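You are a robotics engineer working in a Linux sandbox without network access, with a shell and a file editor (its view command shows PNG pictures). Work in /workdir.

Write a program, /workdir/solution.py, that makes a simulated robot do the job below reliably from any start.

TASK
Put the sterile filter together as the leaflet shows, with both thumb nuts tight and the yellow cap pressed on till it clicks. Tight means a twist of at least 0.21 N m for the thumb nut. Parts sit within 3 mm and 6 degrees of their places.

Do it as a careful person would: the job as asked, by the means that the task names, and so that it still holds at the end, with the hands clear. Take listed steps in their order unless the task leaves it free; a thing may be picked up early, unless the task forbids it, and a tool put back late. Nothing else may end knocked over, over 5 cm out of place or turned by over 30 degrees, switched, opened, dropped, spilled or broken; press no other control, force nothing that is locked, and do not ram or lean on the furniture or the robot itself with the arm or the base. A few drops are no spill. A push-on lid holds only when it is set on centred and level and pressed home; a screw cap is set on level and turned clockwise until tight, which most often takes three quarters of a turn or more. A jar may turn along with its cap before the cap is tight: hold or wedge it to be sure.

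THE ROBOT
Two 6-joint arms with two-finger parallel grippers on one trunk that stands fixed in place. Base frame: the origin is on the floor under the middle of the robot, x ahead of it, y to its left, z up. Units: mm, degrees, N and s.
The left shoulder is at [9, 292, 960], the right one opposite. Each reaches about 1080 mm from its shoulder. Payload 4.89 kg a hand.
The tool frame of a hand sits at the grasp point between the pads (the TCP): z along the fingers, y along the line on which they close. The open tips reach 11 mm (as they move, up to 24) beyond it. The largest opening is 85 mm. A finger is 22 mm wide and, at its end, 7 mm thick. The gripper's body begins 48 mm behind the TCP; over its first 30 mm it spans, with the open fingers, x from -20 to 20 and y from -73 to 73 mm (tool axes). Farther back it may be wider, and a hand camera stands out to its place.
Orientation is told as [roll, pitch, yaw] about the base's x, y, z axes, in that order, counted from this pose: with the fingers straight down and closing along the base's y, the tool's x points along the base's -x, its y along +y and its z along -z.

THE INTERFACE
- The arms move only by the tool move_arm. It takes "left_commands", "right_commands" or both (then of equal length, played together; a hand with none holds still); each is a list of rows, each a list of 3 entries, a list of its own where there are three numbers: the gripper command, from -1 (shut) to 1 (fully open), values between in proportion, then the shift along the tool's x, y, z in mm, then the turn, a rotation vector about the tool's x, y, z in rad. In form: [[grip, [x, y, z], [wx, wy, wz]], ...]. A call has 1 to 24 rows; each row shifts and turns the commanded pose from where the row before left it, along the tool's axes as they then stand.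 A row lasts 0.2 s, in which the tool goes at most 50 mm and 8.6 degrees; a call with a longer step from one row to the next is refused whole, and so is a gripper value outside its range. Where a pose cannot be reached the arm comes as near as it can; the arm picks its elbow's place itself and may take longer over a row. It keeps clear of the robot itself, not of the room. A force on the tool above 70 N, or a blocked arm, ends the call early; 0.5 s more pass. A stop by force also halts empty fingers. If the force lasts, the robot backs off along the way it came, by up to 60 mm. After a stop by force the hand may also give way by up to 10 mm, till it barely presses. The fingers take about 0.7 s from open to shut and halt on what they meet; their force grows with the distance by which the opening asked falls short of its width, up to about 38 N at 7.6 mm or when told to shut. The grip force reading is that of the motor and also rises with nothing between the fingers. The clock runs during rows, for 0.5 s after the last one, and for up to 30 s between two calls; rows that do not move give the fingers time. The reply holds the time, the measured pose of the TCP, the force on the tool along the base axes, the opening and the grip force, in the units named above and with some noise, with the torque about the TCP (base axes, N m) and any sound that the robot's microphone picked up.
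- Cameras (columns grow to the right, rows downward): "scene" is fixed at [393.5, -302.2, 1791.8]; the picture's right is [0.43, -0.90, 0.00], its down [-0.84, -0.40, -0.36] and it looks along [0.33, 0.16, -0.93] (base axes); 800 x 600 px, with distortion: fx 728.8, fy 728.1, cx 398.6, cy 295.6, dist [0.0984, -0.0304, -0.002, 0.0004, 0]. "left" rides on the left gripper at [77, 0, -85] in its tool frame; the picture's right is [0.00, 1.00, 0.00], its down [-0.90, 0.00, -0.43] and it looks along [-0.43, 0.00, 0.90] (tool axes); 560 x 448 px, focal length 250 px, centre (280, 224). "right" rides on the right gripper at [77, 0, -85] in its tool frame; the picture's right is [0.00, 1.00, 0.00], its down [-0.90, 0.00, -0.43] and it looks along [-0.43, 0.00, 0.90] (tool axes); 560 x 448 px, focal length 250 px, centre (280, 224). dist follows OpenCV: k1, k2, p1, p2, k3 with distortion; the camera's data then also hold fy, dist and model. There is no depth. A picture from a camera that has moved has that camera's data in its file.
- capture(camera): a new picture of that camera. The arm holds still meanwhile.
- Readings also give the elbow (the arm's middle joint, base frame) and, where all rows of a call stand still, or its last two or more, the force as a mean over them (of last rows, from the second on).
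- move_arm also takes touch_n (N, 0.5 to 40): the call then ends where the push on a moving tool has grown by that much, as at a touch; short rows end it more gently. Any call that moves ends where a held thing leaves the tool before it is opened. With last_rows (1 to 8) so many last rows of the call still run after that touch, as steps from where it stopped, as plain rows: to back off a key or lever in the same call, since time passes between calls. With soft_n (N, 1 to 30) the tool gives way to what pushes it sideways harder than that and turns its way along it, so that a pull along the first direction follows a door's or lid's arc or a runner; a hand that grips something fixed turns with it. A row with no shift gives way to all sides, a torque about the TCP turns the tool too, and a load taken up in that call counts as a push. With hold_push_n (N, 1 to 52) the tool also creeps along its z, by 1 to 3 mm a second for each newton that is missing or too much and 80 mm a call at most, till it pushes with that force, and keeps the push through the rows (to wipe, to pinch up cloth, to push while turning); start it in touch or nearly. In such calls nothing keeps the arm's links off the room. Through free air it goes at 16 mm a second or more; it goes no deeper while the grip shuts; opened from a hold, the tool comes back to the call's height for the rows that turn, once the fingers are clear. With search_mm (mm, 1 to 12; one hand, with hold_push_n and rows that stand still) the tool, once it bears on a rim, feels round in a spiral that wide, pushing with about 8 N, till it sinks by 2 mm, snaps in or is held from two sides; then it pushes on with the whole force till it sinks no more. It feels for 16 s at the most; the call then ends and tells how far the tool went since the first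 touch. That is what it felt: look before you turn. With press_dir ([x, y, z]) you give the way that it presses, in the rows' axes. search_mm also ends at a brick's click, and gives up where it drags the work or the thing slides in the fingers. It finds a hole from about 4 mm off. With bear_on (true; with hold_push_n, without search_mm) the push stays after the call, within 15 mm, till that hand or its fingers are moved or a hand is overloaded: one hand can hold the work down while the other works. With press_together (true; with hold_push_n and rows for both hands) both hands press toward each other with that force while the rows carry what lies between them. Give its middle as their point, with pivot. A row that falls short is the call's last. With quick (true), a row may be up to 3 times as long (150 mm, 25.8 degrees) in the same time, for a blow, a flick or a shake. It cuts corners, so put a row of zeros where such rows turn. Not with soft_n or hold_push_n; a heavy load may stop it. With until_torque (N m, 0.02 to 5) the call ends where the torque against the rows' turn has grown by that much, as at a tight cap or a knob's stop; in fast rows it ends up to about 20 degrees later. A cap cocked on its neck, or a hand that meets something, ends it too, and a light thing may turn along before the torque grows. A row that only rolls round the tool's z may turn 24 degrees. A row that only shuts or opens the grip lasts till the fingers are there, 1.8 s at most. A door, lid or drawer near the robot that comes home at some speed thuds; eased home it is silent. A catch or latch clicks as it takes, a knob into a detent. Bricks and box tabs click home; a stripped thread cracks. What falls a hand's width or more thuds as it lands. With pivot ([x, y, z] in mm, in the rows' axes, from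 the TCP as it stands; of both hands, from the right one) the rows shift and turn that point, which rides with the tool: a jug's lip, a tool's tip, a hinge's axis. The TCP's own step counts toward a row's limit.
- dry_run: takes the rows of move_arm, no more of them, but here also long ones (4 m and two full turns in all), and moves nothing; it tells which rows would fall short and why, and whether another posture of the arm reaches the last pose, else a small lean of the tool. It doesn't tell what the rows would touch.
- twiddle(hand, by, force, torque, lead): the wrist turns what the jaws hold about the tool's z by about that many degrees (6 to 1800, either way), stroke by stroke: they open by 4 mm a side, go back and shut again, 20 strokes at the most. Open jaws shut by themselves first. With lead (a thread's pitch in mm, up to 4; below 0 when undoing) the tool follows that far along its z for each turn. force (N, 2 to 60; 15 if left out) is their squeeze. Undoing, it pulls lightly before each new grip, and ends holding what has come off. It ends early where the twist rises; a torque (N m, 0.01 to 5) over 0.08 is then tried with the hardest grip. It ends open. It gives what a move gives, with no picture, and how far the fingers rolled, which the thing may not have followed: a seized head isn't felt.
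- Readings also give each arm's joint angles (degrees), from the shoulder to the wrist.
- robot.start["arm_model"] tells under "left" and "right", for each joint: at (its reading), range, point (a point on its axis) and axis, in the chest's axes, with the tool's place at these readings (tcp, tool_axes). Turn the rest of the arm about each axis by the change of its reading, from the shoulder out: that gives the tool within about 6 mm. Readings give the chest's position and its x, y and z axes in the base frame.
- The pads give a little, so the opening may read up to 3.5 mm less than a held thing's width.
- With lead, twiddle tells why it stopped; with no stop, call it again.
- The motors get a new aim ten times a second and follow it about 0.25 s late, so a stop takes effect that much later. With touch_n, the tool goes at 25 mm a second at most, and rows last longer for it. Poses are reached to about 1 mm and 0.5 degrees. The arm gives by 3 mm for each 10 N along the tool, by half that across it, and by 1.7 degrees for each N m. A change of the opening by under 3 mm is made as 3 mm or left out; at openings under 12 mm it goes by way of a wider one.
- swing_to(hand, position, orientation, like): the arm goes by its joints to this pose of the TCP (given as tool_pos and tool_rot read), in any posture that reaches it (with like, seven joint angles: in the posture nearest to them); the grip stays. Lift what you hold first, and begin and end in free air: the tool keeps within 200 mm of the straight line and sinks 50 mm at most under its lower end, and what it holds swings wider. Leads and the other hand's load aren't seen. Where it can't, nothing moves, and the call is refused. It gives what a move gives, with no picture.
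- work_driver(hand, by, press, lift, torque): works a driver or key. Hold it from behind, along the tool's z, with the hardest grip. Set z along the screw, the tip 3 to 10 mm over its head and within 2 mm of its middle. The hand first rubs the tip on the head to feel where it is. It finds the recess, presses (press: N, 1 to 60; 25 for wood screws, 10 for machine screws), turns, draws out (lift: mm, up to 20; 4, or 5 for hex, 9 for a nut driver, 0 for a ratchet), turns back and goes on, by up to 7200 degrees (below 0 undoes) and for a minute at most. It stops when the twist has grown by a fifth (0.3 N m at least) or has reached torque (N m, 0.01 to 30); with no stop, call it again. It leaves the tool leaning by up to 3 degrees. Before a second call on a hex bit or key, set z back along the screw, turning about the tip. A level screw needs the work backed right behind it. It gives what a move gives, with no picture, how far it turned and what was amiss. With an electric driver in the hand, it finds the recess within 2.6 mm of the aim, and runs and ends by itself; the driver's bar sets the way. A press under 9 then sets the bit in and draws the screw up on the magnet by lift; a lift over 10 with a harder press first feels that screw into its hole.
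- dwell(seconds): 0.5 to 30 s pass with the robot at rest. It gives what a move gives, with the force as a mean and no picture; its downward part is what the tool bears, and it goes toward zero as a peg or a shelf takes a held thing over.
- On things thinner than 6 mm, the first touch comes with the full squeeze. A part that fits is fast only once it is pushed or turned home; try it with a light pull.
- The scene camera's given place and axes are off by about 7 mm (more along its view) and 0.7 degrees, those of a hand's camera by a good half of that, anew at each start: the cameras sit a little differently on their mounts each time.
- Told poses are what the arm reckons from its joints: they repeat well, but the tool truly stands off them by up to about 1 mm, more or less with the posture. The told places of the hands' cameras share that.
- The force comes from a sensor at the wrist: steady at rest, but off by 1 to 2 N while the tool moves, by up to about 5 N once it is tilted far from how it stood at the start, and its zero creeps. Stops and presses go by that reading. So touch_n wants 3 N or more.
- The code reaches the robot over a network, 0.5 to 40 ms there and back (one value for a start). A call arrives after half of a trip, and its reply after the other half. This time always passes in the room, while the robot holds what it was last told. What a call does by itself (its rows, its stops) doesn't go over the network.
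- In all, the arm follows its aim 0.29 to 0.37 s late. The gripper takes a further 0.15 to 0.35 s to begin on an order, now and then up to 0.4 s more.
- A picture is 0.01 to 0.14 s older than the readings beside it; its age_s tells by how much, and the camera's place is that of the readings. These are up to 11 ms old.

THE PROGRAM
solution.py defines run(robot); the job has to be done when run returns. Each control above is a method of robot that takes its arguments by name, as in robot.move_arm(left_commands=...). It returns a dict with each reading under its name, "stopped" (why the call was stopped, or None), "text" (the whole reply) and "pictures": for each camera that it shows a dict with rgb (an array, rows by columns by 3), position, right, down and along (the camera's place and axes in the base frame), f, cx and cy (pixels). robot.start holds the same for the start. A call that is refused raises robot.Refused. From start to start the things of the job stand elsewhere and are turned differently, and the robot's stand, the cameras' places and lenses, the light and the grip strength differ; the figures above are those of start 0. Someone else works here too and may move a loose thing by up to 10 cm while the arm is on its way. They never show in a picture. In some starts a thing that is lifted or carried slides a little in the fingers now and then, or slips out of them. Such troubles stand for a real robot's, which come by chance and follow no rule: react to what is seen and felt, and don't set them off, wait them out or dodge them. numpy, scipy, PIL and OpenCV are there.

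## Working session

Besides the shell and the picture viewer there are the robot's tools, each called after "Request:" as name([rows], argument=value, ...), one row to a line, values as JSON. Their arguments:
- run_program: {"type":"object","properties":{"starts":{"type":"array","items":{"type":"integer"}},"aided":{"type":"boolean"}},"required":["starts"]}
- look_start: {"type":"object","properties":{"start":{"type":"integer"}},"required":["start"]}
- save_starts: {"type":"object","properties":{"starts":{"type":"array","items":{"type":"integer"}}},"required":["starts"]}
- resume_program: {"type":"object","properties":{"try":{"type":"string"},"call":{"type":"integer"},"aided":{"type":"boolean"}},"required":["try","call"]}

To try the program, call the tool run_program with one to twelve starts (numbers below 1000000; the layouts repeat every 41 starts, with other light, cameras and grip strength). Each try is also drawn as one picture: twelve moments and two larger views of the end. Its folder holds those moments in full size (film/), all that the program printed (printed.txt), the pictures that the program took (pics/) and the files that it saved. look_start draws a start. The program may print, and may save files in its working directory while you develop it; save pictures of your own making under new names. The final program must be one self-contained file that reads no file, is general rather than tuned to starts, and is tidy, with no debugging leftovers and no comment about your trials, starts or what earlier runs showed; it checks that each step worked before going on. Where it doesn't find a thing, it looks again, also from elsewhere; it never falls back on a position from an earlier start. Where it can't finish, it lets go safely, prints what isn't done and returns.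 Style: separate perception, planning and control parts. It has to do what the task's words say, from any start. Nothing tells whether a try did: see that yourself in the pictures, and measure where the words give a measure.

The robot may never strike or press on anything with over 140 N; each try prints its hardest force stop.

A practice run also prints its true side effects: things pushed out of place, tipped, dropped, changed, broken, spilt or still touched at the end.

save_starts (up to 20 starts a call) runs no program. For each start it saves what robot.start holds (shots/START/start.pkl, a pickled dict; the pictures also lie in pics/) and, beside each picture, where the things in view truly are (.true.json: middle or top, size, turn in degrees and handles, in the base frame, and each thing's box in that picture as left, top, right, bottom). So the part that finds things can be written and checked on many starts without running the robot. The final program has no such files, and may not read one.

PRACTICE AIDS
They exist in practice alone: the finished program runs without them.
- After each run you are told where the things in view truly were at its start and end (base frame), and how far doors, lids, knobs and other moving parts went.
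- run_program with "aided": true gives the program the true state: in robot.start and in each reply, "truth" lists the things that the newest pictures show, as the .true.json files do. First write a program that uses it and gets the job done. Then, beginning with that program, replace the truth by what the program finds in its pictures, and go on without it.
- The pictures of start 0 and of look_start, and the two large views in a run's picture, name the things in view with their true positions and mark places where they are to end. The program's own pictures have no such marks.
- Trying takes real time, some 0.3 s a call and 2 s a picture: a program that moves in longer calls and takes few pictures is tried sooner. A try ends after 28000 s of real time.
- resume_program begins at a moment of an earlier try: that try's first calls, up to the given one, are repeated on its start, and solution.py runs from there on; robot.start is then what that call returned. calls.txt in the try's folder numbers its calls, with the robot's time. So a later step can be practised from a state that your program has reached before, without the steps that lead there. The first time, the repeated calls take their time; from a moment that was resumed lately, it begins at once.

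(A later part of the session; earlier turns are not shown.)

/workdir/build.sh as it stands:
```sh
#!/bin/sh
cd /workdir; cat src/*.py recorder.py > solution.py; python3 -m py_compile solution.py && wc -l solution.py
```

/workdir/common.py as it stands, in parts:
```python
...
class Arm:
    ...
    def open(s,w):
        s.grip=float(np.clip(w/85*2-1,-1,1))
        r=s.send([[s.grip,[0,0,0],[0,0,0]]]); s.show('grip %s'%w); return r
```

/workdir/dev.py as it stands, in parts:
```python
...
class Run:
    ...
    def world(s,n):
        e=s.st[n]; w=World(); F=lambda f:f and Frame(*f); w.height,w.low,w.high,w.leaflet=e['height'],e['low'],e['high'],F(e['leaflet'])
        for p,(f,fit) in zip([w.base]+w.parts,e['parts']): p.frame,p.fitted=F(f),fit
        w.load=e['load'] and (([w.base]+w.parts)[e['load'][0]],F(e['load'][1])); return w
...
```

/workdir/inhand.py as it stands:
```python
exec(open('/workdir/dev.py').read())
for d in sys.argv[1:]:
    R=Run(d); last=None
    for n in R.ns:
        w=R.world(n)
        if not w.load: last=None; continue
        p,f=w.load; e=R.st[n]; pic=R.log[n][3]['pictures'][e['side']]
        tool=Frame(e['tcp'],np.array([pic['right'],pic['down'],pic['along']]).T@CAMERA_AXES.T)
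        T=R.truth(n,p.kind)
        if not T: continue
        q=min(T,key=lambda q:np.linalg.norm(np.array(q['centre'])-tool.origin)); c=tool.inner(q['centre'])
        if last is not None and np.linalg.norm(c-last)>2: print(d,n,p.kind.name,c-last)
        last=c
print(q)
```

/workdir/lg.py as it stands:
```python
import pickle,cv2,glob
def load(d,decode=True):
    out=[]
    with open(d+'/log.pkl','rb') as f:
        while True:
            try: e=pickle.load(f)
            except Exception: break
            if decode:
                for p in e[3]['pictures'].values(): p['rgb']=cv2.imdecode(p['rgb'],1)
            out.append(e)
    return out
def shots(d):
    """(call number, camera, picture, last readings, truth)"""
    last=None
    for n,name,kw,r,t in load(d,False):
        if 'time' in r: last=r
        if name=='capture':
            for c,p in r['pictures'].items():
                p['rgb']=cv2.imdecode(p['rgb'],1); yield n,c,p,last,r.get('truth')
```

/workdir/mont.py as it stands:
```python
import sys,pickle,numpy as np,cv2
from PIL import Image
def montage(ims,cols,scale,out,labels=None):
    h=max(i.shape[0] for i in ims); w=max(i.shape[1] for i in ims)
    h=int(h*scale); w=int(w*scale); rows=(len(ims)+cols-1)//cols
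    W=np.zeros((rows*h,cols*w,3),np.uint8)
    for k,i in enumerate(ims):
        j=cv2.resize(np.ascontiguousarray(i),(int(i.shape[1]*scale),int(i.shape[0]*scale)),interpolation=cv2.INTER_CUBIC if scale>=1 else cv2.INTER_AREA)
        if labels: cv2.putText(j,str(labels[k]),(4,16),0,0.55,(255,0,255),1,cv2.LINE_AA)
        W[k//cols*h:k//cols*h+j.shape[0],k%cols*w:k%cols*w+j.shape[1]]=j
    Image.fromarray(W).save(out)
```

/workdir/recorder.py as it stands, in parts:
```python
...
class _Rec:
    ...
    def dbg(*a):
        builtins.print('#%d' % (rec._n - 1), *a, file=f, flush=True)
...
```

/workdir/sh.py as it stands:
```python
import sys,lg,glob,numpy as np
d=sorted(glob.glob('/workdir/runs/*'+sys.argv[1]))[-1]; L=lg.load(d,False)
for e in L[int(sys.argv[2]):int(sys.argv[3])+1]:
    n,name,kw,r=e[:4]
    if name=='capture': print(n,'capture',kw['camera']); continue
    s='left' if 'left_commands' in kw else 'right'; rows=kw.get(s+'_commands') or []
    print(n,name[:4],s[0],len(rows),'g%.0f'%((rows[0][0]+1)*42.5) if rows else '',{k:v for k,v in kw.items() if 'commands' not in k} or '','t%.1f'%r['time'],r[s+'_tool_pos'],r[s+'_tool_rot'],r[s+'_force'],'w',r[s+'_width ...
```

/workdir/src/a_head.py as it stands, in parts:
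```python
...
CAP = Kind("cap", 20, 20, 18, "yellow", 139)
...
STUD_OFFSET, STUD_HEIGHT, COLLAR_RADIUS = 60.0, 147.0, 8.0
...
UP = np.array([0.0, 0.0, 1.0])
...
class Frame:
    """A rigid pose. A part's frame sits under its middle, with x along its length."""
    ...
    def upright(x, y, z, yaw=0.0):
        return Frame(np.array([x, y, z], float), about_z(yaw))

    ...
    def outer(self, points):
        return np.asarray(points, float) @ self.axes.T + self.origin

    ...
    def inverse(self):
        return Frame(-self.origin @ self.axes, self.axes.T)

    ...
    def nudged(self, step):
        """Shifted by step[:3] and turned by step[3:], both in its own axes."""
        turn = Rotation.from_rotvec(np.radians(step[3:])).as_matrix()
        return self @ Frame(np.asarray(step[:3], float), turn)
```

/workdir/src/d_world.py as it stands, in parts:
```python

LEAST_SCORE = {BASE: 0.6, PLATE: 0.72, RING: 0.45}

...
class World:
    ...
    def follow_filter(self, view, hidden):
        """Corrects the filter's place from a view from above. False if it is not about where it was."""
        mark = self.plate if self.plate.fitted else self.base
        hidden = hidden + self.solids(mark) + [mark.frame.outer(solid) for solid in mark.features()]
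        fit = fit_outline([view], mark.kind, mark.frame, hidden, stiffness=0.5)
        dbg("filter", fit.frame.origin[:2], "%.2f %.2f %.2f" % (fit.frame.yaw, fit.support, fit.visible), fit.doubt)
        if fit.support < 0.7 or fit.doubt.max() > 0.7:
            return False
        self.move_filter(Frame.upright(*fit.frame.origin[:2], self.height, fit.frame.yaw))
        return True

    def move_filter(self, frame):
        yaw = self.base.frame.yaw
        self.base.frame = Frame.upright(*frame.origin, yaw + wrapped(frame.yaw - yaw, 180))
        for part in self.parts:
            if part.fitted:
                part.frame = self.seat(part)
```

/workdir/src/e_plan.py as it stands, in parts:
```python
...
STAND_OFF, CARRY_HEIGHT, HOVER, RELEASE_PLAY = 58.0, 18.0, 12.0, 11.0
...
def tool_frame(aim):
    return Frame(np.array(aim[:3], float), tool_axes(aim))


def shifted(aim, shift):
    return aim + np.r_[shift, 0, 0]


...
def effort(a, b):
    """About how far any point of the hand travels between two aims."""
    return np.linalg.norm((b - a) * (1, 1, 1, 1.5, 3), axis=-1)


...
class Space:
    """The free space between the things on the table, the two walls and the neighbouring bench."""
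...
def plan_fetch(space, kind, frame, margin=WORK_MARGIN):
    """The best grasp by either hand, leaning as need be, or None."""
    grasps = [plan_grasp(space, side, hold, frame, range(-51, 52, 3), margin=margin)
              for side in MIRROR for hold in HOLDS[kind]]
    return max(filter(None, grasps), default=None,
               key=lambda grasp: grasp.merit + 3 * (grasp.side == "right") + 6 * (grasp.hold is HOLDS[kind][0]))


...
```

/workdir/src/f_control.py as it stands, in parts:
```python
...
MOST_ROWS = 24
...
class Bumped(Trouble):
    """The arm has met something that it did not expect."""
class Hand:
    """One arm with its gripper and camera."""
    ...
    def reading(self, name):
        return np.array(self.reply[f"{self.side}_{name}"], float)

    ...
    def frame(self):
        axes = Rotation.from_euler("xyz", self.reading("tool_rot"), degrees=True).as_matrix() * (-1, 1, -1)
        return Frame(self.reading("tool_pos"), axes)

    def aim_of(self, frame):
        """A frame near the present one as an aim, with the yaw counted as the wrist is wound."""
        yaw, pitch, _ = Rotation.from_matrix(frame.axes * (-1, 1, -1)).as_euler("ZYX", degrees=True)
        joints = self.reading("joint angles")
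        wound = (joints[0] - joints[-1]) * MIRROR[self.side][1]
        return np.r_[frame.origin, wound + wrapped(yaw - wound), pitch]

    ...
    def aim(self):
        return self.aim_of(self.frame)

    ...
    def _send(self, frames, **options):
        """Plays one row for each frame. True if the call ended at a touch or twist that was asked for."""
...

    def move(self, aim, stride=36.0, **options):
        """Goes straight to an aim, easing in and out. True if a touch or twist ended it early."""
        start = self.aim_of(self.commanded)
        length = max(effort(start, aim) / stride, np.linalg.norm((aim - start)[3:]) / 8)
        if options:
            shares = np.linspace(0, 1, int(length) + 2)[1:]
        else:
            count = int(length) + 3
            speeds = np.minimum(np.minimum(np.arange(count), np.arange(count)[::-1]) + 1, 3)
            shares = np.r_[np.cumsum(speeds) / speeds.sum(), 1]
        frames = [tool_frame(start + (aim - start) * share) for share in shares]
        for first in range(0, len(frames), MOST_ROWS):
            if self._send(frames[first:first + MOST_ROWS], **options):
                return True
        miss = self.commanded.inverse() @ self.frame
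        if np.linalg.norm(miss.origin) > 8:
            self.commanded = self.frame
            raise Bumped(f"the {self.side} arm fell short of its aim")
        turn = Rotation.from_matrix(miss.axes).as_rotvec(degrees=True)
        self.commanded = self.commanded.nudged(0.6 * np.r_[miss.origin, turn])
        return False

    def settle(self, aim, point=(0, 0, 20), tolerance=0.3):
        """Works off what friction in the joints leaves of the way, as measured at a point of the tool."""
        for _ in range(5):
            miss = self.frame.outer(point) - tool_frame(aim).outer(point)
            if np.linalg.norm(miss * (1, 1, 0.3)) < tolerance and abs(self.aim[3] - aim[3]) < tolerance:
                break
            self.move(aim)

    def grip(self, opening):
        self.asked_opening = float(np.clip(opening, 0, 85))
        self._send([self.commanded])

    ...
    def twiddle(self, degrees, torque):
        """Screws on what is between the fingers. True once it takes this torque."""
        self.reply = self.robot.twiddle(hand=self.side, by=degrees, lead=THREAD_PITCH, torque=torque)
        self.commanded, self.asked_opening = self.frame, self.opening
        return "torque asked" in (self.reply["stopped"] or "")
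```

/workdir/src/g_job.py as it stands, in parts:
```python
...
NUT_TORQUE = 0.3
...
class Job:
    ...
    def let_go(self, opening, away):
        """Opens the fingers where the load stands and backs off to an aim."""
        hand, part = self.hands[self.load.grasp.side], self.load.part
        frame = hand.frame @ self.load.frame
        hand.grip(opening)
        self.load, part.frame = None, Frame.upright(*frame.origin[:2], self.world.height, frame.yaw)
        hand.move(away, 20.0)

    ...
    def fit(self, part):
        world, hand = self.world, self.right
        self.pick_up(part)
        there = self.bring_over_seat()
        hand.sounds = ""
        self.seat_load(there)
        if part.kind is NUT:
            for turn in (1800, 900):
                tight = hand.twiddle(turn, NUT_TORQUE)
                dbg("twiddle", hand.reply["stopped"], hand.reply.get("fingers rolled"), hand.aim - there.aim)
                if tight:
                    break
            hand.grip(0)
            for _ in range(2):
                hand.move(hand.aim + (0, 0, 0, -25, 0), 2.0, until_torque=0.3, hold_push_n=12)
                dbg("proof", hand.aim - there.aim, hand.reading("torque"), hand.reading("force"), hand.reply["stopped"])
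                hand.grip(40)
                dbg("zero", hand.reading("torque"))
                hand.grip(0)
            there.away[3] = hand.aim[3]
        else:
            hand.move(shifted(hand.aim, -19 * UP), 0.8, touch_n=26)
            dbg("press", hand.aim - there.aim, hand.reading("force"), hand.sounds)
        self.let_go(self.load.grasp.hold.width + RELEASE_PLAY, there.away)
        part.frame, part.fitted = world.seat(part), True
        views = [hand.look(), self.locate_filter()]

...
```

Request:
run_program(starts=[22,25,60,13], aided=true)

```text
start 22: the program ran to its end; ended at 263 s after 135 calls; force stops 0; side effects: fh barrel is still touched; picture: runs/015_start22/film.png
truly, at the start (base frame, mm): filter base middle [891.0, -159.0, 813.0], turned -174.0 degrees; porous support disc middle [928.0, 27.0, 747.0], turned 2.0 degrees; membrane ring middle [712.0, -61.0, 747.0], turned 62.0 degrees; filter barrel middle [790.0, 30.0, 767.0], turned -86.0 degrees; stepped seal middle [922.0, -314.0, 747.0], turned 34.0 degrees; head plate middle [757.0, -218.0, 754.0], turned -91.0 degrees; thumb nut middle [823.0, -525.0, 748.0], turned 44.0 degrees; thumb nut middle [943.0, -555.0, 748.0], turned -116.0 degrees; inlet cap middle [767.0, -418.0, 749.0], turned 70.0 degrees; track shoe middle [595.0, 301.0, 768.0], turned -95.0 degrees; retaining cap middle [490.0, 295.0, 747.0], turned 90.0 degrees; track shoe middle [594.0, 379.0, 768.0], turned -86.0 degrees; star nut middle [510.0, 365.0, 748.0], turned 90.0 degrees; star nut middle [438.0, 365.0, 748.0], turned 90.0 degrees
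truly, at the end (base frame, mm): filter base middle [839.0, -168.0, 813.0], turned -173.0 degrees; porous support disc middle [840.0, -166.0, 787.0], turned -45.0 degrees; membrane ring middle [840.0, -166.0, 794.0], turned 51.0 degrees; filter barrel middle [840.0, -167.0, 824.0], turned -87.0 degrees; stepped seal middle [922.0, -314.0, 747.0], turned 34.0 degrees; head plate middle [825.0, -370.0, 754.0], turned -91.0 degrees; thumb nut middle [823.0, -525.0, 748.0], turned 44.0 degrees; thumb nut middle [943.0, -555.0, 748.0], turned -116.0 degrees; inlet cap middle [767.0, -418.0, 749.0], turned 70.0 degrees; filter leaflet middle [1095.0, -209.0, 873.0], turned -90.0 degrees; star nut middle [438.0, 365.0, 748.0], turned 90.0 degrees; star nut middle [510.0, 365.0, 748.0], turned 90.0 degrees; retaining cap middle [490.0, 295.0, 747.0], turned 90.0 degrees; track shoe middle [595.0, 301.0, 768.0], turned -95.0 degrees; track shoe middle [594.0, 379.0, 768.0], turned -86.0 degrees; pump drive middle [565.0, 510.0, 811.0], turned -90.0 degrees
#135 Not done: the right arm fell short of its aim

start 25: the program ran to its end; ended at 253 s after 118 calls; force stops 0; side effects: fh base is still touched; fh membrane is still touched; picture: runs/015_start25/film.png
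truly, at the start (base frame, mm): filter base middle [904.0, -113.0, 813.0], turned -93.0 degrees; porous support disc middle [872.0, 98.0, 747.0], turned 11.0 degrees; membrane ring middle [786.0, -16.0, 747.0], turned -165.0 degrees; filter barrel middle [962.0, 82.0, 767.0], turned 55.0 degrees; stepped seal middle [865.0, -309.0, 747.0], turned -101.0 degrees; head plate middle [790.0, -160.0, 754.0], turned -87.0 degrees; thumb nut middle [807.0, -488.0, 748.0], turned 133.0 degrees; thumb nut middle [758.0, -305.0, 748.0], turned 57.0 degrees; inlet cap middle [915.0, -372.0, 749.0], turned 22.0 degrees; door middle [150.0, -622.0, 999.0], turned to 0.0 degrees (shut 0.0, open 100.0); track shoe middle [595.0, 351.0, 768.0], turned -95.0 degrees; retaining cap middle [490.0, 345.0, 747.0], turned 90.0 degrees
truly, at the end (base frame, mm): filter base middle [873.0, -138.0, 813.0], turned -91.0 degrees; porous support disc middle [872.0, -138.0, 787.0], turned -60.0 degrees; membrane ring middle [873.0, -138.0, 795.0], turned -126.0 degrees; filter barrel middle [962.0, 82.0, 767.0], turned 55.0 degrees; stepped seal middle [865.0, -309.0, 747.0], turned -101.0 degrees; head plate middle [746.0, 124.0, 754.0], turned -87.0 degrees; thumb nut middle [807.0, -488.0, 748.0], turned 133.0 degrees; thumb nut middle [758.0, -305.0, 748.0], turned 57.0 degrees; filter leaflet middle [1085.0, -191.0, 873.0], turned -88.0 degrees; track shoe middle [595.0, 351.0, 768.0], turned -95.0 degrees
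truly, parts that move: door turns from 0 (shut) to 100 (open) degrees: 0 at the start, 0 to 0 on the way, 0 at the end
#118 Not done: the right arm fell short of its aim

start 60: the program ran to its end; ended at 499 s after 215 calls; force stops 0; side effects: none; picture: runs/015_start60/film.png
truly, at the start (base frame, mm): filter base middle [766.0, -181.0, 813.0], turned -82.0 degrees; porous support disc middle [727.0, -321.0, 747.0], turned 5.0 degrees; membrane ring middle [679.0, 1.0, 747.0], turned 60.0 degrees; filter barrel middle [774.0, 7.0, 767.0], turned -32.0 degrees; stepped seal middle [763.0, -435.0, 747.0], turned -115.0 degrees; head plate middle [627.0, -260.0, 754.0], turned 76.0 degrees; thumb nut middle [667.0, -449.0, 748.0], turned 138.0 degrees; thumb nut middle [660.0, -579.0, 748.0], turned -2.0 degrees; inlet cap middle [657.0, -380.0, 749.0], turned 55.0 degrees; track shoe middle [445.0, 301.0, 768.0], turned -95.0 degrees
truly, at the end (base frame, mm): filter base middle [766.0, -181.0, 813.0], turned -82.0 degrees; porous support disc middle [765.0, -181.0, 787.0], turned 12.0 degrees; membrane ring middle [766.0, -180.0, 795.0], turned 107.0 degrees; filter barrel middle [765.0, -181.0, 824.0], turned 34.0 degrees; stepped seal middle [765.0, -181.0, 855.0], turned -127.0 degrees; head plate middle [765.0, -181.0, 877.0], turned 98.0 degrees; thumb nut middle [772.0, -241.0, 881.0], turned -37.0 degrees; thumb nut middle [660.0, -579.0, 748.0], turned -2.0 degrees; inlet cap middle [657.0, -380.0, 749.0], turned 55.0 degrees; pump leaflet middle [669.0, 510.0, 873.0], turned -90.0 degrees; filter leaflet middle [944.0, -217.0, 873.0], turned -90.0 degrees
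#215 Not done: the right arm fell short of its aim

start 13: the program ran to its end; ended at 182 s after 90 calls; force stops 0; side effects: fh base is still touched; fh membrane is still touched; picture: runs/015_start13/film.png
truly, at the start (base frame, mm): filter base middle [778.0, -207.0, 813.0], turned -93.0 degrees; porous support disc middle [703.0, 77.0, 747.0], turned 37.0 degrees; membrane ring middle [906.0, 87.0, 747.0], turned 133.0 degrees; filter barrel middle [721.0, -20.0, 767.0], turned 26.0 degrees; stepped seal middle [678.0, -477.0, 747.0], turned 44.0 degrees; head plate middle [670.0, -217.0, 754.0], turned -92.0 degrees; thumb nut middle [725.0, -346.0, 748.0], turned -51.0 degrees; thumb nut middle [773.0, -461.0, 748.0], turned 100.0 degrees; inlet cap middle [807.0, -383.0, 749.0], turned 126.0 degrees; track shoe middle [495.0, 301.0, 768.0], turned -95.0 degrees; retaining cap middle [390.0, 295.0, 747.0], turned 90.0 degrees; track shoe middle [494.0, 379.0, 768.0], turned -86.0 degrees; star nut middle [410.0, 365.0, 748.0], turned 90.0 degrees
truly, at the end (base frame, mm): filter base middle [778.0, -207.0, 813.0], turned -93.0 degrees; porous support disc middle [778.0, -206.0, 787.0], turned 104.0 degrees; membrane ring middle [778.0, -206.0, 795.0], turned 142.0 degrees; filter barrel middle [721.0, -20.0, 767.0], turned 26.0 degrees; head plate middle [670.0, -217.0, 754.0], turned -92.0 degrees; thumb nut middle [725.0, -346.0, 748.0], turned -51.0 degrees; inlet cap middle [807.0, -383.0, 749.0], turned 126.0 degrees; filter leaflet middle [956.0, -244.0, 873.0], turned -87.0 degrees; pump leaflet middle [719.0, 510.0, 873.0], turned -90.0 degrees
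#90 Not done: the right arm fell short of its aim
```

```bash
cd /workdir && python3 sh.py 015_start22 134 135; python3 sh.py 015_start25 117 118; python3 sh.py 015_start13 89 90; python3 sh.py 015_start60 207 215; grep -h -E 'press|seat|felt|twid|proof|zero|DROP' runs/015_start60/dbg.txt | cut -c1-170
```

```text
134 move r 18 g47 {'touch_n': 5} t257.5 [838.7, -167.1, 843.4] [0.2, 0.1, -2.5] [-1.2, 0.1, -1.8] w 55.6 29.9 row 18 (right hand): the force on the tool changed by as much as 
135 move r 24 g47 {'touch_n': 26} t262.9 [840.4, -167.2, 835.9] [-0.1, -0.2, -3.0] [-1.1, 0.1, 21.1] w 55.6 30.1  
117 move r 19 g47 {'touch_n': 5} t247.1 [871.2, -137.3, 811.2] [-0.1, -0.1, 39.2] [0.2, -0.4, 0.9] w 54.0 23.4 row 19 (right hand): the force on the tool changed by as much as 
118 move r 24 g47 {'touch_n': 26} t252.6 [872.6, -137.2, 804.8] [0.0, -0.3, 39.2] [-2.3, -0.4, 22.1] w 54.0 23.3  
89 move r 19 g47 {'touch_n': 5} t176.2 [777.3, -206.0, 809.9] [0.0, 0.0, 37.0] [-0.2, 0.0, 1.2] w 54.3 20.4 row 19 (right hand): the force on the tool changed by as much as 
90 move r 24 g47 {'touch_n': 26} t181.7 [777.7, -205.9, 803.9] [0.0, -0.3, 37.0] [-2.5, 0.4, 25.6] w 54.0 20.0  
207 move r 1 g0  t485.7 [772.0, -240.8, 901.1] [-0.1, 0.8, -171.7] [0.8, 0.0, -0.3] w 28.8 41.1  
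208 move r 1 g41  t486.9 [772.0, -240.8, 901.1] [-0.1, 0.8, -171.7] [1.0, 0.0, 0.0] w 41.2 0.0  
209 move r 6 g41  t488.7 [772.7, -239.7, 946.9] [-0.2, -0.1, -162.8] [1.0, 0.1, 0.3] w 41.2 0.0  
210 capture right
211 move r 7 g41  t490.8 [710.0, -239.8, 974.9] [-0.2, -0.1, -131.2] [1.2, -1.1, 0.0] w 41.2 0.0  
212 capture right
213 move r 1 g48  t492.6 [710.1, -239.8, 974.9] [-0.2, -0.1, -131.2] [0.8, -0.9, 0.1] w 48.0 0.0  
214 move r 24 g48  t498.0 [675.1, -547.8, 837.6] [0.1, 24.9, 46.2] [2.5, -1.2, 0.8] w 48.0 0.1  
215 move r 4 g48  t499.4 [671.7, -574.7, 825.6] [0.0, 27.1, 61.4] [2.3, -1.0, 0.4] w 48.0 0.0  
#56 seat support disc [ 0.64 -0.37  0.1   0.26  0.4 ] True [ 0.6 -0.1  0.1]
#57 press [ 0.64 -0.27 -0.    0.26  0.2 ] [ 0.4 -0.4  1.3] 
#79 seat membrane ring [ 0.38 -0.59  0.   -0.09 -0.1 ] True [ 0.8 -0.4  1.3]
#80 press [ 0.98  0.11  0.1  -0.09 -0.2 ] [ 0.6 -1.   4.2] 
#93 DROPPED stopped in row 9 (right hand): the held thing left the tool; the commanded pose is now the measured one
#114 seat barrel [-0.09 -0.1   0.4   0.08  0.  ] True [ 0.9 -0.9 -1.4]
#115 press [ 1.11  0.4   0.    0.08 -0.5 ] [ 0.9 -0.9  2.7] 
#139 seat seal [ 0.2  -0.7  -1.1   0.18 -0.2 ] True [ 1.2 -0.2  1. ]
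#140 press [ 1.   -0.6  -1.9  -0.12 -0.4 ] [ 0.8 -0.8  4.6] 
#154 DROPPED stopped in row 6 (right hand): the held thing left the tool; the commanded pose is now the measured one
#177 seat head plate [ 0.52  0.04 -0.4   0.1  -0.3 ] True [ 1.  -0.2 -1.8]
#178 press [ 0.42 -0.16 -0.4   0.   -0.2 ] [-0.1 -0.4  1.3] 
#197 seat thumb nut [-0.17 -0.26  5.4   0.15 -0.1 ] True [ 0.6 -0.9  2. ]
#198 felt [-0.67 -1.36  0.    0.15  0.1 ] stopped in row 4 (right hand): it sank and bears again, or is held from two sides; the commanded pose is now the measured one
#199 twiddle None 1050.0 [  -0.57   -1.26   -3.6  -149.75    0.7 ]
#200 twiddle None 900.0 [  -0.37   -1.16   -6.2  -149.75    0.6 ]
#202 proof [  -0.57   -1.06   -6.3  -169.95    0.8 ] [-0.23  0.25  0.03] [-1.8  2.1 11.2] None
#203 zero [0.01 0.14 0.01]
#205 proof [  -0.57   -1.06   -6.2  -169.95    0.8 ] [-0.02  0.13  0.01] [ 1.  -0.2  0.1] None
#206 zero [0.   0.14 0.02]
```

```bash
cd /workdir && python3 - <<'E'
exec(open('/workdir/dev.py').read())
R=Run('015_start60')
for n in (199,213,214,215):
    r=R.log[n][3]; print(n,r['right_joint angles'],[l for l in r['text'].split('\n') if not l.startswith(('left','right','chest','time','truth'))])
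w=R.world(212); p=w.parts[6]; g=plan_fetch(Space(w,p),p.kind,p.frame); print(g)
f=Frame(np.array(R.log[213][3]['right_tool_pos']),Rotation.from_euler('xyz',R.log[213][3]['right_tool_rot'],degrees=True).as_matrix()*(-1,1,-1))
for n in (214,215):
    for row in R.log[n][2]['right_commands']: f=f.nudged(np.r_[row[1],np.degrees(row[2])])
    print(f.origin,Rotation.from_matrix(f.axes*(-1,1,-1)).as_euler('xyz',degrees=True))
E
python3 sh.py 015_start60 198 206
```

```text
199 [3.3, 37.4, 0.0, 75.5, 113.4, 89.3, 154.8] ['fingers rolled: 1050.0', 'strokes: 7']
213 [4.0, 26.5, 0.0, 81.8, 108.1, 89.9, 135.2] []
214 [-15.8, 36.7, 0.0, 87.8, 112.1, 111.8, -59.6] []
215 [-16.6, 36.4, 0.0, 93.2, 123.6, 116.5, -76.6] []
Grasp(side='right', hold=Hold(width=30, tip=4, any_yaw=True), aim=array([ 663.5 , -572.24,  767.47,   60.  ,   27.  ]), before=array([ 663.5 , -572.24,  825.47,   60.  ,   27.  ]), opening=48, merit=np.float64(20.849999999999998))
[ 675.22 -548.46  837.45] [ 0.09 24.88 46.14]
[ 672.18 -575.3   825.5 ] [ 0.1  27.02 61.56]
198 move r 4 g21 {'hold_push_n': 8, 'search_mm': 4} t344.7 [771.9, -241.1, 907.3] [0.0, 0.1, -1.6] [0.6, -1.2, 0.8] w 29.2 40.4 row 4 (right hand): it sank and bears again, or is held from two 
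199 twid r 0  {'hand': 'right', 'by': 1800, 'lead': 1.25, 'torque': 0.3} t409.1 [772.0, -241.0, 903.7] [-0.4, 0.7, -151.5] [0.4, 0.1, 1.0] w 44.0 0.1  
200 twid r 0  {'hand': 'right', 'by': 900, 'lead': 1.25, 'torque': 0.3} t474.2 [772.2, -240.9, 901.1] [-0.2, 0.6, -151.5] [1.1, -0.2, 0.8] w 44.0 0.0  
201 move r 1 g0  t475.6 [772.2, -241.0, 901.1] [-0.1, 0.6, -151.5] [1.1, -0.2, 0.5] w 28.8 40.7  
202 move r 19 g0 {'until_torque': 0.3, 'hold_push_n': 12} t479.6 [772.0, -240.8, 901.0] [-0.1, 0.8, -171.7] [-1.8, 2.1, 11.2] w 28.8 40.3  
203 move r 1 g40  t481.2 [772.0, -240.8, 901.0] [-0.1, 0.8, -171.7] [0.9, -0.1, -0.4] w 40.0 0.1  
204 move r 1 g0  t482.4 [772.0, -240.8, 901.1] [-0.1, 0.8, -171.7] [0.6, -0.6, 0.5] w 28.8 40.6  
205 move r 18 g0 {'until_torque': 0.3, 'hold_push_n': 12} t483.3 [772.0, -240.8, 901.1] [-0.1, 0.8, -171.7] [1.0, -0.2, 0.1] w 28.8 41.1  
206 move r 1 g40  t484.5 [772.0, -240.8, 901.1] [-0.1, 0.8, -171.7] [1.0, 0.0, -0.3] w 40.0 0.0  
```

```bash
cd /workdir && python3 - <<'E'
p='src/f_control.py'; s=open(p).read()
a=s.index('    def move(self'); b=s.index('    def settle')
s=s[:a]+'''    def move(self, aim, stride=36.0, **options):
        """Goes straight to an aim, easing in and out. True if a touch that was asked for ended it early."""
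        for _ in range(2):
            start = self.aim_of(self.commanded)
            length = max(effort(start, aim) / stride, np.linalg.norm((aim - start)[3:]) / 8)
            if options:
                shares = np.linspace(0, 1, int(length) + 2)[1:]
            else:
                rows = np.arange(int(length) + 3)
                speeds = np.minimum(np.minimum(rows, rows[::-1]) + 1, 3)
                shares = np.r_[np.cumsum(speeds) / speeds.sum(), 1]
            frames = [tool_frame(start + (aim - start) * share) for share in shares]
            for first in range(0, len(frames), MOST_ROWS):
                if self._send(frames[first:first + MOST_ROWS], **options):
                    return True
            if self._catch_up() < 8:
                return False
        raise Bumped(f"the {self.side} arm fell short of its aim")

    def _catch_up(self):
        """Draws the commanded pose, which can only be reckoned, toward the measured one. Returns their distance."""
        miss = self.commanded.inverse() @ self.frame
        turn = Rotation.from_matrix(miss.axes).as_rotvec(degrees=True)
        only_friction = np.linalg.norm(miss.origin) < 2 and np.linalg.norm(turn) < 0.8
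        self.commanded = self.commanded.nudged(0.6 * np.r_[miss.origin, turn]) if only_friction else self.frame
        return np.linalg.norm(miss.origin)

'''+s[b:]
open(p,'w').write(s)
p='src/g_job.py'; s=open(p).read()
a=s.index('            for turn in (1800, 900):'); b=s.index('        self.let_go(self.load.grasp.hold.width + RELEASE_PLAY')
s=s[:a]+'''            for turn in (900, 900, 900, 900):
                tight = hand.twiddle(turn, NUT_TORQUE)
                dbg("twiddle", hand.reply["stopped"], hand.reply.get("fingers rolled"), hand.aim - there.aim)
                if tight:
                    break
            hand.move(np.r_[hand.aim[:3], 0, 0])
            hand.grip(0)
            for _ in range(6):
                dbg("proof", hand.aim - there.aim, hand.reading("torque"), hand.reading("force"))
                if hand.reading("torque")[2] > 0.3: break
                hand._send([hand.commanded.nudged([0, 0, 0, 0, 0, 0.5])])
            there.away[3] = hand.aim[3]
        elif part.kind is CAP:
            hand.move(shifted(hand.aim, -9 * UP), 0.5, touch_n=18)
            dbg("press", hand.aim - there.aim, hand.reading("force"), hand.sounds)
'''+s[b:]
open(p,'w').write(s)
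p='src/d_world.py'; s=open(p).read()
s=s.replace('''        self.move_filter(Frame.upright(*fit.frame.origin[:2], self.height, fit.frame.yaw))
''','''        ends = [[-STUD_OFFSET, 0, 0], [STUD_OFFSET, 0, 0]]
        if mark is self.base or np.linalg.norm(fit.frame.outer(ends) - mark.frame.outer(ends), axis=1).max() > PLATE_PLAY:
            self.move_filter(Frame.upright(*fit.frame.origin[:2], self.height, fit.frame.yaw))
''').replace("LEAST_SCORE = {","PLATE_PLAY = 2.0\nLEAST_SCORE = {")
open(p,'w').write(s)
E
./build.sh
```

```text
1468 solution.py
```

Request:
run_program(starts=[22,4,60,13], aided=true)

```text
start 22: the program ran to its end; ended at 849 s after 301 calls; force stops 0; side effects: none; picture: runs/016_start22/film.png
truly, at the start (base frame, mm): filter base middle [891.0, -159.0, 813.0], turned -174.0 degrees; porous support disc middle [928.0, 27.0, 747.0], turned 2.0 degrees; membrane ring middle [712.0, -61.0, 747.0], turned 62.0 degrees; filter barrel middle [790.0, 30.0, 767.0], turned -86.0 degrees; stepped seal middle [922.0, -314.0, 747.0], turned 34.0 degrees; head plate middle [757.0, -218.0, 754.0], turned -91.0 degrees; thumb nut middle [823.0, -525.0, 748.0], turned 44.0 degrees; thumb nut middle [943.0, -555.0, 748.0], turned -116.0 degrees; inlet cap middle [767.0, -418.0, 749.0], turned 70.0 degrees; track shoe middle [595.0, 301.0, 768.0], turned -95.0 degrees; retaining cap middle [490.0, 295.0, 747.0], turned 90.0 degrees; track shoe middle [594.0, 379.0, 768.0], turned -86.0 degrees; star nut middle [510.0, 365.0, 748.0], turned 90.0 degrees; star nut middle [438.0, 365.0, 748.0], turned 90.0 degrees
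truly, at the end (base frame, mm): filter base middle [841.0, -167.0, 813.0], turned -172.0 degrees; porous support disc middle [842.0, -166.0, 787.0], turned -46.0 degrees; membrane ring middle [842.0, -166.0, 795.0], turned 56.0 degrees; filter barrel middle [842.0, -166.0, 824.0], turned -88.0 degrees; stepped seal middle [841.0, -165.0, 855.0], turned 12.0 degrees; head plate middle [840.0, -166.0, 877.0], turned -171.0 degrees; thumb nut middle [781.0, -174.0, 881.0], turned 37.0 degrees; thumb nut middle [900.0, -157.0, 881.0], turned -141.0 degrees; inlet cap middle [840.0, -166.0, 888.0], turned 119.0 degrees; star nut middle [438.0, 365.0, 748.0], turned 90.0 degrees; star nut middle [510.0, 365.0, 748.0], turned 90.0 degrees; retaining cap middle [490.0, 295.0, 747.0], turned 90.0 degrees; track shoe middle [595.0, 301.0, 768.0], turned -95.0 degrees; track shoe middle [594.0, 379.0, 768.0], turned -86.0 degrees; pump drive middle [565.0, 510.0, 811.0], turned -90.0 degrees; rotor guard middle [438.0, 505.0, 745.0], turned -93.0 degrees

start 4: the program ran to its end; ended at 835 s after 272 calls; force stops 0; side effects: none; picture: runs/016_start4/film.png
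truly, at the start (base frame, mm): filter base middle [863.0, -289.0, 813.0], turned -95.0 degrees; porous support disc middle [808.0, 25.0, 747.0], turned 104.0 degrees; membrane ring middle [733.0, -174.0, 747.0], turned -176.0 degrees; filter barrel middle [864.0, -78.0, 767.0], turned 152.0 degrees; stepped seal middle [722.0, -477.0, 747.0], turned -171.0 degrees; head plate middle [747.0, -301.0, 754.0], turned -92.0 degrees; thumb nut middle [882.0, -484.0, 748.0], turned 24.0 degrees; thumb nut middle [910.0, -557.0, 748.0], turned -25.0 degrees; inlet cap middle [799.0, -501.0, 749.0], turned 157.0 degrees; door middle [100.0, -722.0, 999.0], turned to 0.0 degrees (shut 0.0, open 100.0); track shoe middle [546.0, 251.0, 768.0], turned -95.0 degrees; retaining cap middle [440.0, 245.0, 747.0], turned 90.0 degrees
truly, at the end (base frame, mm): filter base middle [863.0, -289.0, 813.0], turned -95.0 degrees; porous support disc middle [862.0, -289.0, 787.0], turned 169.0 degrees; membrane ring middle [862.0, -289.0, 795.0], turned -110.0 degrees; filter barrel middle [862.0, -290.0, 824.0], turned -172.0 degrees; stepped seal middle [862.0, -290.0, 855.0], turned -155.0 degrees; head plate middle [862.0, -289.0, 877.0], turned -95.0 degrees; thumb nut middle [857.0, -349.0, 881.0], turned -2.0 degrees; thumb nut middle [866.0, -229.0, 881.0], turned -38.0 degrees; inlet cap middle [862.0, -289.0, 888.0], turned -168.0 degrees; track shoe middle [546.0, 251.0, 768.0], turned -95.0 degrees; pump leaflet middle [769.0, 460.0, 873.0], turned -90.0 degrees
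truly, parts that move: door turns from 0 (shut) to 100 (open) degrees: 0 at the start, 0 to 0 on the way, 0 at the end

start 60: the program ran to its end; ended at 783 s after 273 calls; force stops 0; side effects: none; picture: runs/016_start60/film.png
truly, at the start (base frame, mm): filter base middle [766.0, -181.0, 813.0], turned -82.0 degrees; porous support disc middle [727.0, -321.0, 747.0], turned 5.0 degrees; membrane ring middle [679.0, 1.0, 747.0], turned 60.0 degrees; filter barrel middle [774.0, 7.0, 767.0], turned -32.0 degrees; stepped seal middle [763.0, -435.0, 747.0], turned -115.0 degrees; head plate middle [627.0, -260.0, 754.0], turned 76.0 degrees; thumb nut middle [667.0, -449.0, 748.0], turned 138.0 degrees; thumb nut middle [660.0, -579.0, 748.0], turned -2.0 degrees; inlet cap middle [657.0, -380.0, 749.0], turned 55.0 degrees; track shoe middle [445.0, 301.0, 768.0], turned -95.0 degrees
truly, at the end (base frame, mm): filter base middle [765.0, -181.0, 813.0], turned -82.0 degrees; porous support disc middle [764.0, -181.0, 787.0], turned 52.0 degrees; membrane ring middle [764.0, -181.0, 795.0], turned -2.0 degrees; filter barrel middle [763.0, -181.0, 824.0], turned -75.0 degrees; stepped seal middle [763.0, -181.0, 855.0], turned -118.0 degrees; head plate middle [763.0, -182.0, 877.0], turned 98.0 degrees; thumb nut middle [772.0, -241.0, 881.0], turned 109.0 degrees; thumb nut middle [756.0, -122.0, 881.0], turned -8.0 degrees; inlet cap middle [763.0, -182.0, 888.0], turned 42.0 degrees; pump leaflet middle [669.0, 510.0, 873.0], turned -90.0 degrees

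start 13: the program ran to its end; ended at 823 s after 292 calls; force stops 0; side effects: none; picture: runs/016_start13/film.png
truly, at the start (base frame, mm): filter base middle [778.0, -207.0, 813.0], turned -93.0 degrees; porous support disc middle [703.0, 77.0, 747.0], turned 37.0 degrees; membrane ring middle [906.0, 87.0, 747.0], turned 133.0 degrees; filter barrel middle [721.0, -20.0, 767.0], turned 26.0 degrees; stepped seal middle [678.0, -477.0, 747.0], turned 44.0 degrees; head plate middle [670.0, -217.0, 754.0], turned -92.0 degrees; thumb nut middle [725.0, -346.0, 748.0], turned -51.0 degrees; thumb nut middle [773.0, -461.0, 748.0], turned 100.0 degrees; inlet cap middle [807.0, -383.0, 749.0], turned 126.0 degrees; track shoe middle [495.0, 301.0, 768.0], turned -95.0 degrees; retaining cap middle [390.0, 295.0, 747.0], turned 90.0 degrees; track shoe middle [494.0, 379.0, 768.0], turned -86.0 degrees; star nut middle [410.0, 365.0, 748.0], turned 90.0 degrees
truly, at the end (base frame, mm): filter base middle [778.0, -207.0, 813.0], turned -93.0 degrees; porous support disc middle [777.0, -207.0, 787.0], turned 99.0 degrees; membrane ring middle [778.0, -206.0, 795.0], turned 98.0 degrees; filter barrel middle [777.0, -207.0, 824.0], turned 63.0 degrees; stepped seal middle [777.0, -207.0, 855.0], turned 21.0 degrees; head plate middle [777.0, -206.0, 877.0], turned -93.0 degrees; thumb nut middle [773.0, -267.0, 881.0], turned -59.0 degrees; thumb nut middle [780.0, -147.0, 881.0], turned -144.0 degrees; inlet cap middle [777.0, -206.0, 888.0], turned 161.0 degrees; pump leaflet middle [719.0, 510.0, 873.0], turned -90.0 degrees
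```

```bash
cd /workdir && for s in 22 4 60 13; do echo == $s; grep -h -E 'press|felt|DROP|seat (thumb|head|cap)|twiddle the' runs/016_start$s/dbg.txt | sed 's/stopped in row//; s/the commanded.*//; s/the twist at the wrist//' | cut -c1-110; done;  grep -h proof runs/016_start4/dbg.txt | cut -c1-110; python3 inhand.py 016_start22 016_start4 016_start60 016_start13 015_start22 015_start25 015_start60 014_start60 014_start22 | head -40
```

```text
== 22
#177 seat head plate [ 0.25  0.31  3.5  -0.15 -0.4 ] True [-0.9  0.4 -2. ]
#178 felt [-1.05  0.11 -0.4   0.65 -0.3 ]  4 (right hand): it sank and bears again, or is held from two sides;
#215 seat thumb nut [ 0.04 -0.04 -0.2  -0.45  0.4 ] True [-0.7  0.1  0.9]
#218 twiddle  rose to the torque asked for 364.0 [  0.44   0.16  -7.2  -25.15   0.6 ]
#254 seat thumb nut [0.54 0.51 0.2  0.05 0.1 ] True [-0.5  0.   1. ]
#257 twiddle  rose to the torque asked for 370.0 [-0.46  0.21 -5.3  26.15 -0.8 ]
#294 seat cap [-0.42  0.33 -0.4   0.07  0.2 ] True [-1.1  0.5  1.5]
#295 press [-0.62  0.33 -2.    0.07 -0.  ] [-3.8 -0.3 15.5] snap
== 4
#150 seat head plate [ 0.73  0.05 -0.3   0.03  0.  ] True [-0.2 -0.5 -2. ]
#186 seat thumb nut [-0.14  0.5   0.   -0.07  0.1 ] True [-0.2  0.1 -0.1]
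#189 twiddle  rose to the torque asked for 359.0 [ -0.24   0.6   -7.7  -20.77  -0.2 ]
#227 seat thumb nut [-0.48  0.55 -0.5  -0.17 -0.1 ] True [ 0.3 -0.5  0.2]
#230 twiddle  rose to the torque asked for 384.0 [-0.68  0.35 -5.   22.93 -0.2 ]
#263 seat cap [ 0.32 -0.   -0.6  -0.27  0.2 ] True [0.4 0.3 1.4]
#265 press [ 0.42  0.8  -4.4  -0.27 -0.1 ] [-3.9  2.1 24.7] snap
== 60
#143 DROPPED  4 (right hand): the held thing left the tool; 
#165 seat head plate [-0.18 -0.57 -0.1   0.21  0.  ] True [ 0.1  0.  -0.7]
#191 seat thumb nut [-0.06 -0.01  0.   -0.17 -0.2 ] True [ 0.  -0.8  0.7]
#194 twiddle  rose to the torque asked for 378.0 [-0.56 -0.31 -6.2  36.33 -1.1 ]
#239 seat thumb nut [-0.06 -0.13 -0.4   0.14 -0.1 ] True [ 1.2 -0.4  0.8]
#242 twiddle  rose to the torque asked for 373.0 [  0.54  -0.33  -6.3  -19.56   0.  ]
#265 seat cap [-0.1  -0.16 -0.6  -0.16  0.  ] True [ 1.1 -1.8  1.4]
#266 press [-0.3  -0.66 -1.9  -0.16 -0.1 ] [-1.3 -4.5 16.5] snap
== 13
#173 seat head plate [ 0.06 -0.01  2.   -0.11 -0.1 ] True [-0.7  0.1 -2. ]
#174 felt [ 0.36  1.59 -1.2   0.79  0.7 ]  4 (right hand): it sank and bears again, or is held from two sides;
#201 seat thumb nut [-0.4   0.13 -0.    0.16  0.  ] True [-0.3  0.3 -0.1]
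#204 twiddle  rose to the torque asked for 372.0 [ -1.    -0.17  -7.5  -38.54   1.5 ]
#229 DROPPED  9 (right hand): the held thing left the tool; 
#248 seat thumb nut [ 0.04  0.19 -0.2  -0.04 -0.3 ] True [-0.7 -0.1  0.7]
#251 twiddle  rose to the torque asked for 362.0 [  0.04  -0.21  -7.1  -26.24   1.  ]
#285 seat cap [ 0.14  0.62 -0.6   0.16  0.2 ] True [-0.8  0.1  1.4]
#286 press [ 0.34  0.72 -3.3   0.16  0.  ] [-2.   1.6 13.7] snap
#191 proof [-0.34  0.5  -7.9  -5.27 -0.2 ] [0.09 0.01 0.02] [ 0.6  0.6 -0.4]
#192 proof [-0.34  0.5  -7.9  -5.37 -0.2 ] [-0.18  0.01  0.19] [ 0.1 -0.4 -0.2]
#193 proof [-0.44  0.5  -8.   -5.67 -0.2 ] [0.38 0.02 0.05] [ 0.2 -1.4 -0.4]
#194 proof [-0.44  0.5  -8.   -6.27 -0.2 ] [0.27 0.01 0.24] [ 0.7 -0.5 -0.5]
#195 proof [-0.44  0.5  -8.1  -6.77 -0.2 ] [0.27 0.04 0.25] [ 0.6 -1.  -0.2]
#196 proof [-0.44  0.5  -8.1  -7.17 -0.2 ] [-0.06 -0.01  0.24] [0. 0. 0.]
#232 proof [ -0.68   0.65  -5.   -14.77   0.  ] [0.37 0.01 0.03] [ 0.3 -0.5  0.1]
#233 proof [ -0.68   0.65  -5.1  -14.87   0.  ] [-0.11  0.08  0.26] [0.8 0.9 0.1]
#234 proof [ -0.78   0.65  -5.2  -15.37   0.  ] [-0.15  0.08  0.35] [0.7 0.4 0. ]
016_start60 144 head plate [-0.14  0.92 17.6 ]
016_start13 230 thumb nut [  8.6  -72.77  18.17]
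015_start60 94 barrel [-32.63  -4.56  18.15]
015_start60 155 head plate [ 8.61  1.84 18.23]
014_start60 48 support disc [ 0.3  -0.03  3.91]
{'name': 'porous support disc', 'centre': [763.0, -181.0, 799.0], 'size': [46.0, 46.0, 14.0], 'yaw': 89.0, 'tilt': 0, 'foot_top_z': [791.0, 806.0]}
```

```bash
cd /workdir && python3 -c "
from PIL import Image
im=Image.open('runs/016_start4/film.png'); print(im.size); im.crop((0,600,1280,1000)).save('tmp/m.png')"
```

```text
(1280, 1000)
```

View /workdir/tmp/m.png

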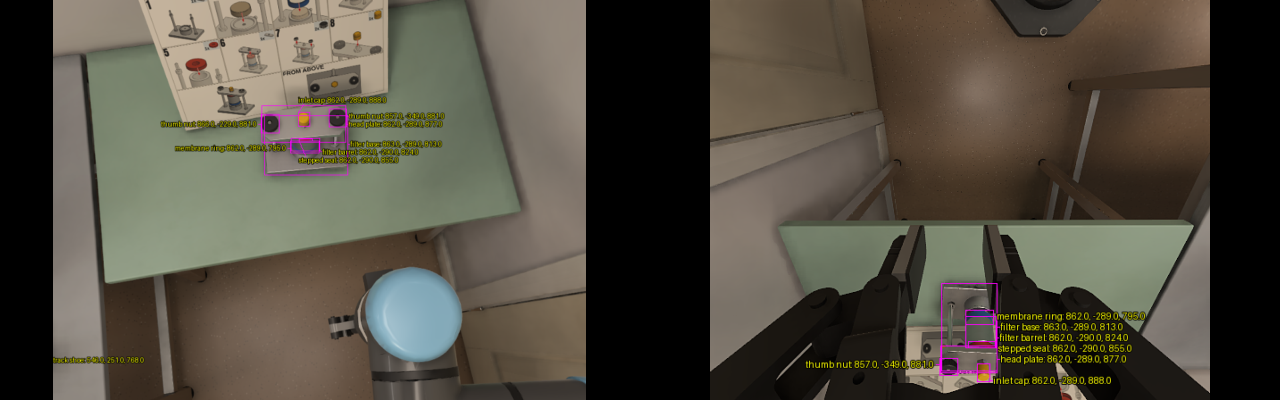

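```bash
cd /workdir && python3 - <<'E'
import re,numpy as np
for s in (22,4,60,13):
    out='';last=0
    for l in open(f'runs/016_start{s}/dbg.txt'):
        if 'proof' in l:
            v=[float(x) for x in re.findall(r'-?\d+\.?\d*',l)]
            out+=('\n%d: '%s if v[0]>last+1 else '')+'%.1f:%.2f  '%(v[4],v[8]); last=v[0]
    print(out,end='')
E
echo; grep -h filter runs/016_start4/dbg.txt | tail -5;  grep -h filter runs/016_start22/dbg.txt | tail -5
```

```text
22: -17.8:-0.13  -17.9:0.15  -18.4:0.18  -18.6:0.18  -19.4:0.15  -19.9:0.19  
22: 2.1:-0.03  1.9:0.21  1.4:0.06  0.9:0.16  0.5:0.04  -0.1:0.12  
4: -5.3:0.02  -5.4:0.19  -5.7:0.05  -6.3:0.24  -6.8:0.25  -7.2:0.24  
4: -14.8:0.03  -14.9:0.26  -15.4:0.35  
60: 1.7:0.02  1.7:0.19  1.3:0.42  
60: -27.4:0.18  -27.5:0.13  -27.6:0.34  
13: -21.7:0.00  -21.9:0.19  -22.2:0.22  -22.7:0.22  -23.5:0.19  -23.8:0.11  
13: -16.9:-0.04  -17.2:0.13  -17.7:0.13  -18.2:0.12  -18.6:0.05  -19.2:0.11  
#155 filter [ 861.28 -289.9 ] 85.01 1.00 0.15 [0.32 0.85 0.93]
#169 filter [ 861.56 -289.49] 85.07 1.00 0.39 [0.3  0.13 0.22]
#202 filter [ 861.43 -289.47] 85.54 1.00 0.21 [0.27 0.21 0.23]
#239 filter [ 861.49 -289.82] 85.01 1.00 0.14 [0.29 0.26 0.29]
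#271 filter [ 861.45 -289.58] 85.11 1.00 0.12 [0.47 0.23 0.25]
#187 filter [ 839.38 -166.31] 8.41 1.00 0.37 [0.3  0.08 0.12]
#231 filter [ 840.07 -166.55] 8.74 1.00 0.29 [0.23 0.18 0.2 ]
#270 filter [ 839.63 -165.94] 8.29 1.00 0.12 [0.47 0.88 0.98]
#274 filter [ 840.02 -166.32] 8.67 1.00 0.28 [0.38 0.1  0.15]
#300 filter [ 840.14 -166.1 ] 8.49 1.00 0.22 [0.29 0.2  0.22]
```

```bash
cd /workdir && grep -n -E '^ *(249|250|251|252) ' runs/016_start13/calls.txt | cut -c1-120; sed -n 250,253p runs/016_start13/calls.txt | cut -c1-100; cat src/a_head.py src/b_view.py src/c_find.py src/d_world.py src/e_plan.py src/f_control.py > solution.py; cat >> solution.py <<'E'
def run(robot):
    h=Hand(robot,'right'); f=open('dbg.txt','w')
    def tr():
        T=robot.capture(camera='right')['truth']; return [(q['name'][:5],q['yaw']) for q in T if q['name'] in('thumb nut','filter base','head plate')]
    h.move(np.r_[h.aim[:3],40,0]); h.grip(0); print(tr(),file=f)
    for k in range(16):
        h._send([h.commanded.nudged([0,0,0,0,0,1.5*(i+1)]) for i in range(2)]); a=h.reading('torque')[2]
        r=robot.dwell(seconds=1)
        print('%.1f'%h.aim[3],a,r['right_torque'],r['right_force'],r['right_grasp_force'],r.get('heard'),tr(),file=f,flush=True)
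    h.grip(44); print(tr(),file=f,flush=True)
E
```

```text
249:249 658.0 s twiddle
250:250 723.3 s twiddle
251:251 760.3 s twiddle
252:252 762.0 s move_arm
250 723.3 s twiddle
251 760.3 s twiddle
252 762.0 s move_arm
253 763.2 s move_arm
```

Request:
resume_program(try="016_start13", call=251, aided=true)

```text
start 13: the program ran to its end; ended at 810 s after 53 calls; force stops 0; side effects: none; picture: runs/017_start13/film.png
truly, at the start (base frame, mm): filter base middle [778.0, -207.0, 813.0], turned -93.0 degrees; porous support disc middle [703.0, 77.0, 747.0], turned 37.0 degrees; membrane ring middle [906.0, 87.0, 747.0], turned 133.0 degrees; filter barrel middle [721.0, -20.0, 767.0], turned 26.0 degrees; stepped seal middle [678.0, -477.0, 747.0], turned 44.0 degrees; head plate middle [670.0, -217.0, 754.0], turned -92.0 degrees; thumb nut middle [725.0, -346.0, 748.0], turned -51.0 degrees; thumb nut middle [773.0, -461.0, 748.0], turned 100.0 degrees; inlet cap middle [807.0, -383.0, 749.0], turned 126.0 degrees; track shoe middle [495.0, 301.0, 768.0], turned -95.0 degrees; retaining cap middle [390.0, 295.0, 747.0], turned 90.0 degrees; track shoe middle [494.0, 379.0, 768.0], turned -86.0 degrees; star nut middle [410.0, 365.0, 748.0], turned 90.0 degrees
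truly, at the end (base frame, mm): filter base middle [778.0, -207.0, 813.0], turned -93.0 degrees; porous support disc middle [777.0, -207.0, 787.0], turned 99.0 degrees; membrane ring middle [778.0, -206.0, 795.0], turned 98.0 degrees; filter barrel middle [777.0, -207.0, 824.0], turned 63.0 degrees; stepped seal middle [777.0, -207.0, 855.0], turned 21.0 degrees; head plate middle [777.0, -206.0, 877.0], turned -93.0 degrees; thumb nut middle [773.0, -267.0, 881.0], turned -59.0 degrees; thumb nut middle [780.0, -147.0, 881.0], turned -146.0 degrees; inlet cap middle [807.0, -383.0, 749.0], turned 126.0 degrees; filter leaflet middle [956.0, -244.0, 873.0], turned -87.0 degrees; track shoe middle [495.0, 301.0, 768.0], turned -95.0 degrees; track shoe middle [494.0, 379.0, 768.0], turned -86.0 degrees; star nut middle [410.0, 365.0, 748.0], turned 90.0 degrees; retaining cap middle [390.0, 295.0, 747.0], turned 90.0 degrees; pump drive middle [465.0, 510.0, 811.0], turned -90.0 degrees; pump leaflet middle [719.0, 510.0, 873.0], turned -90.0 degrees
```

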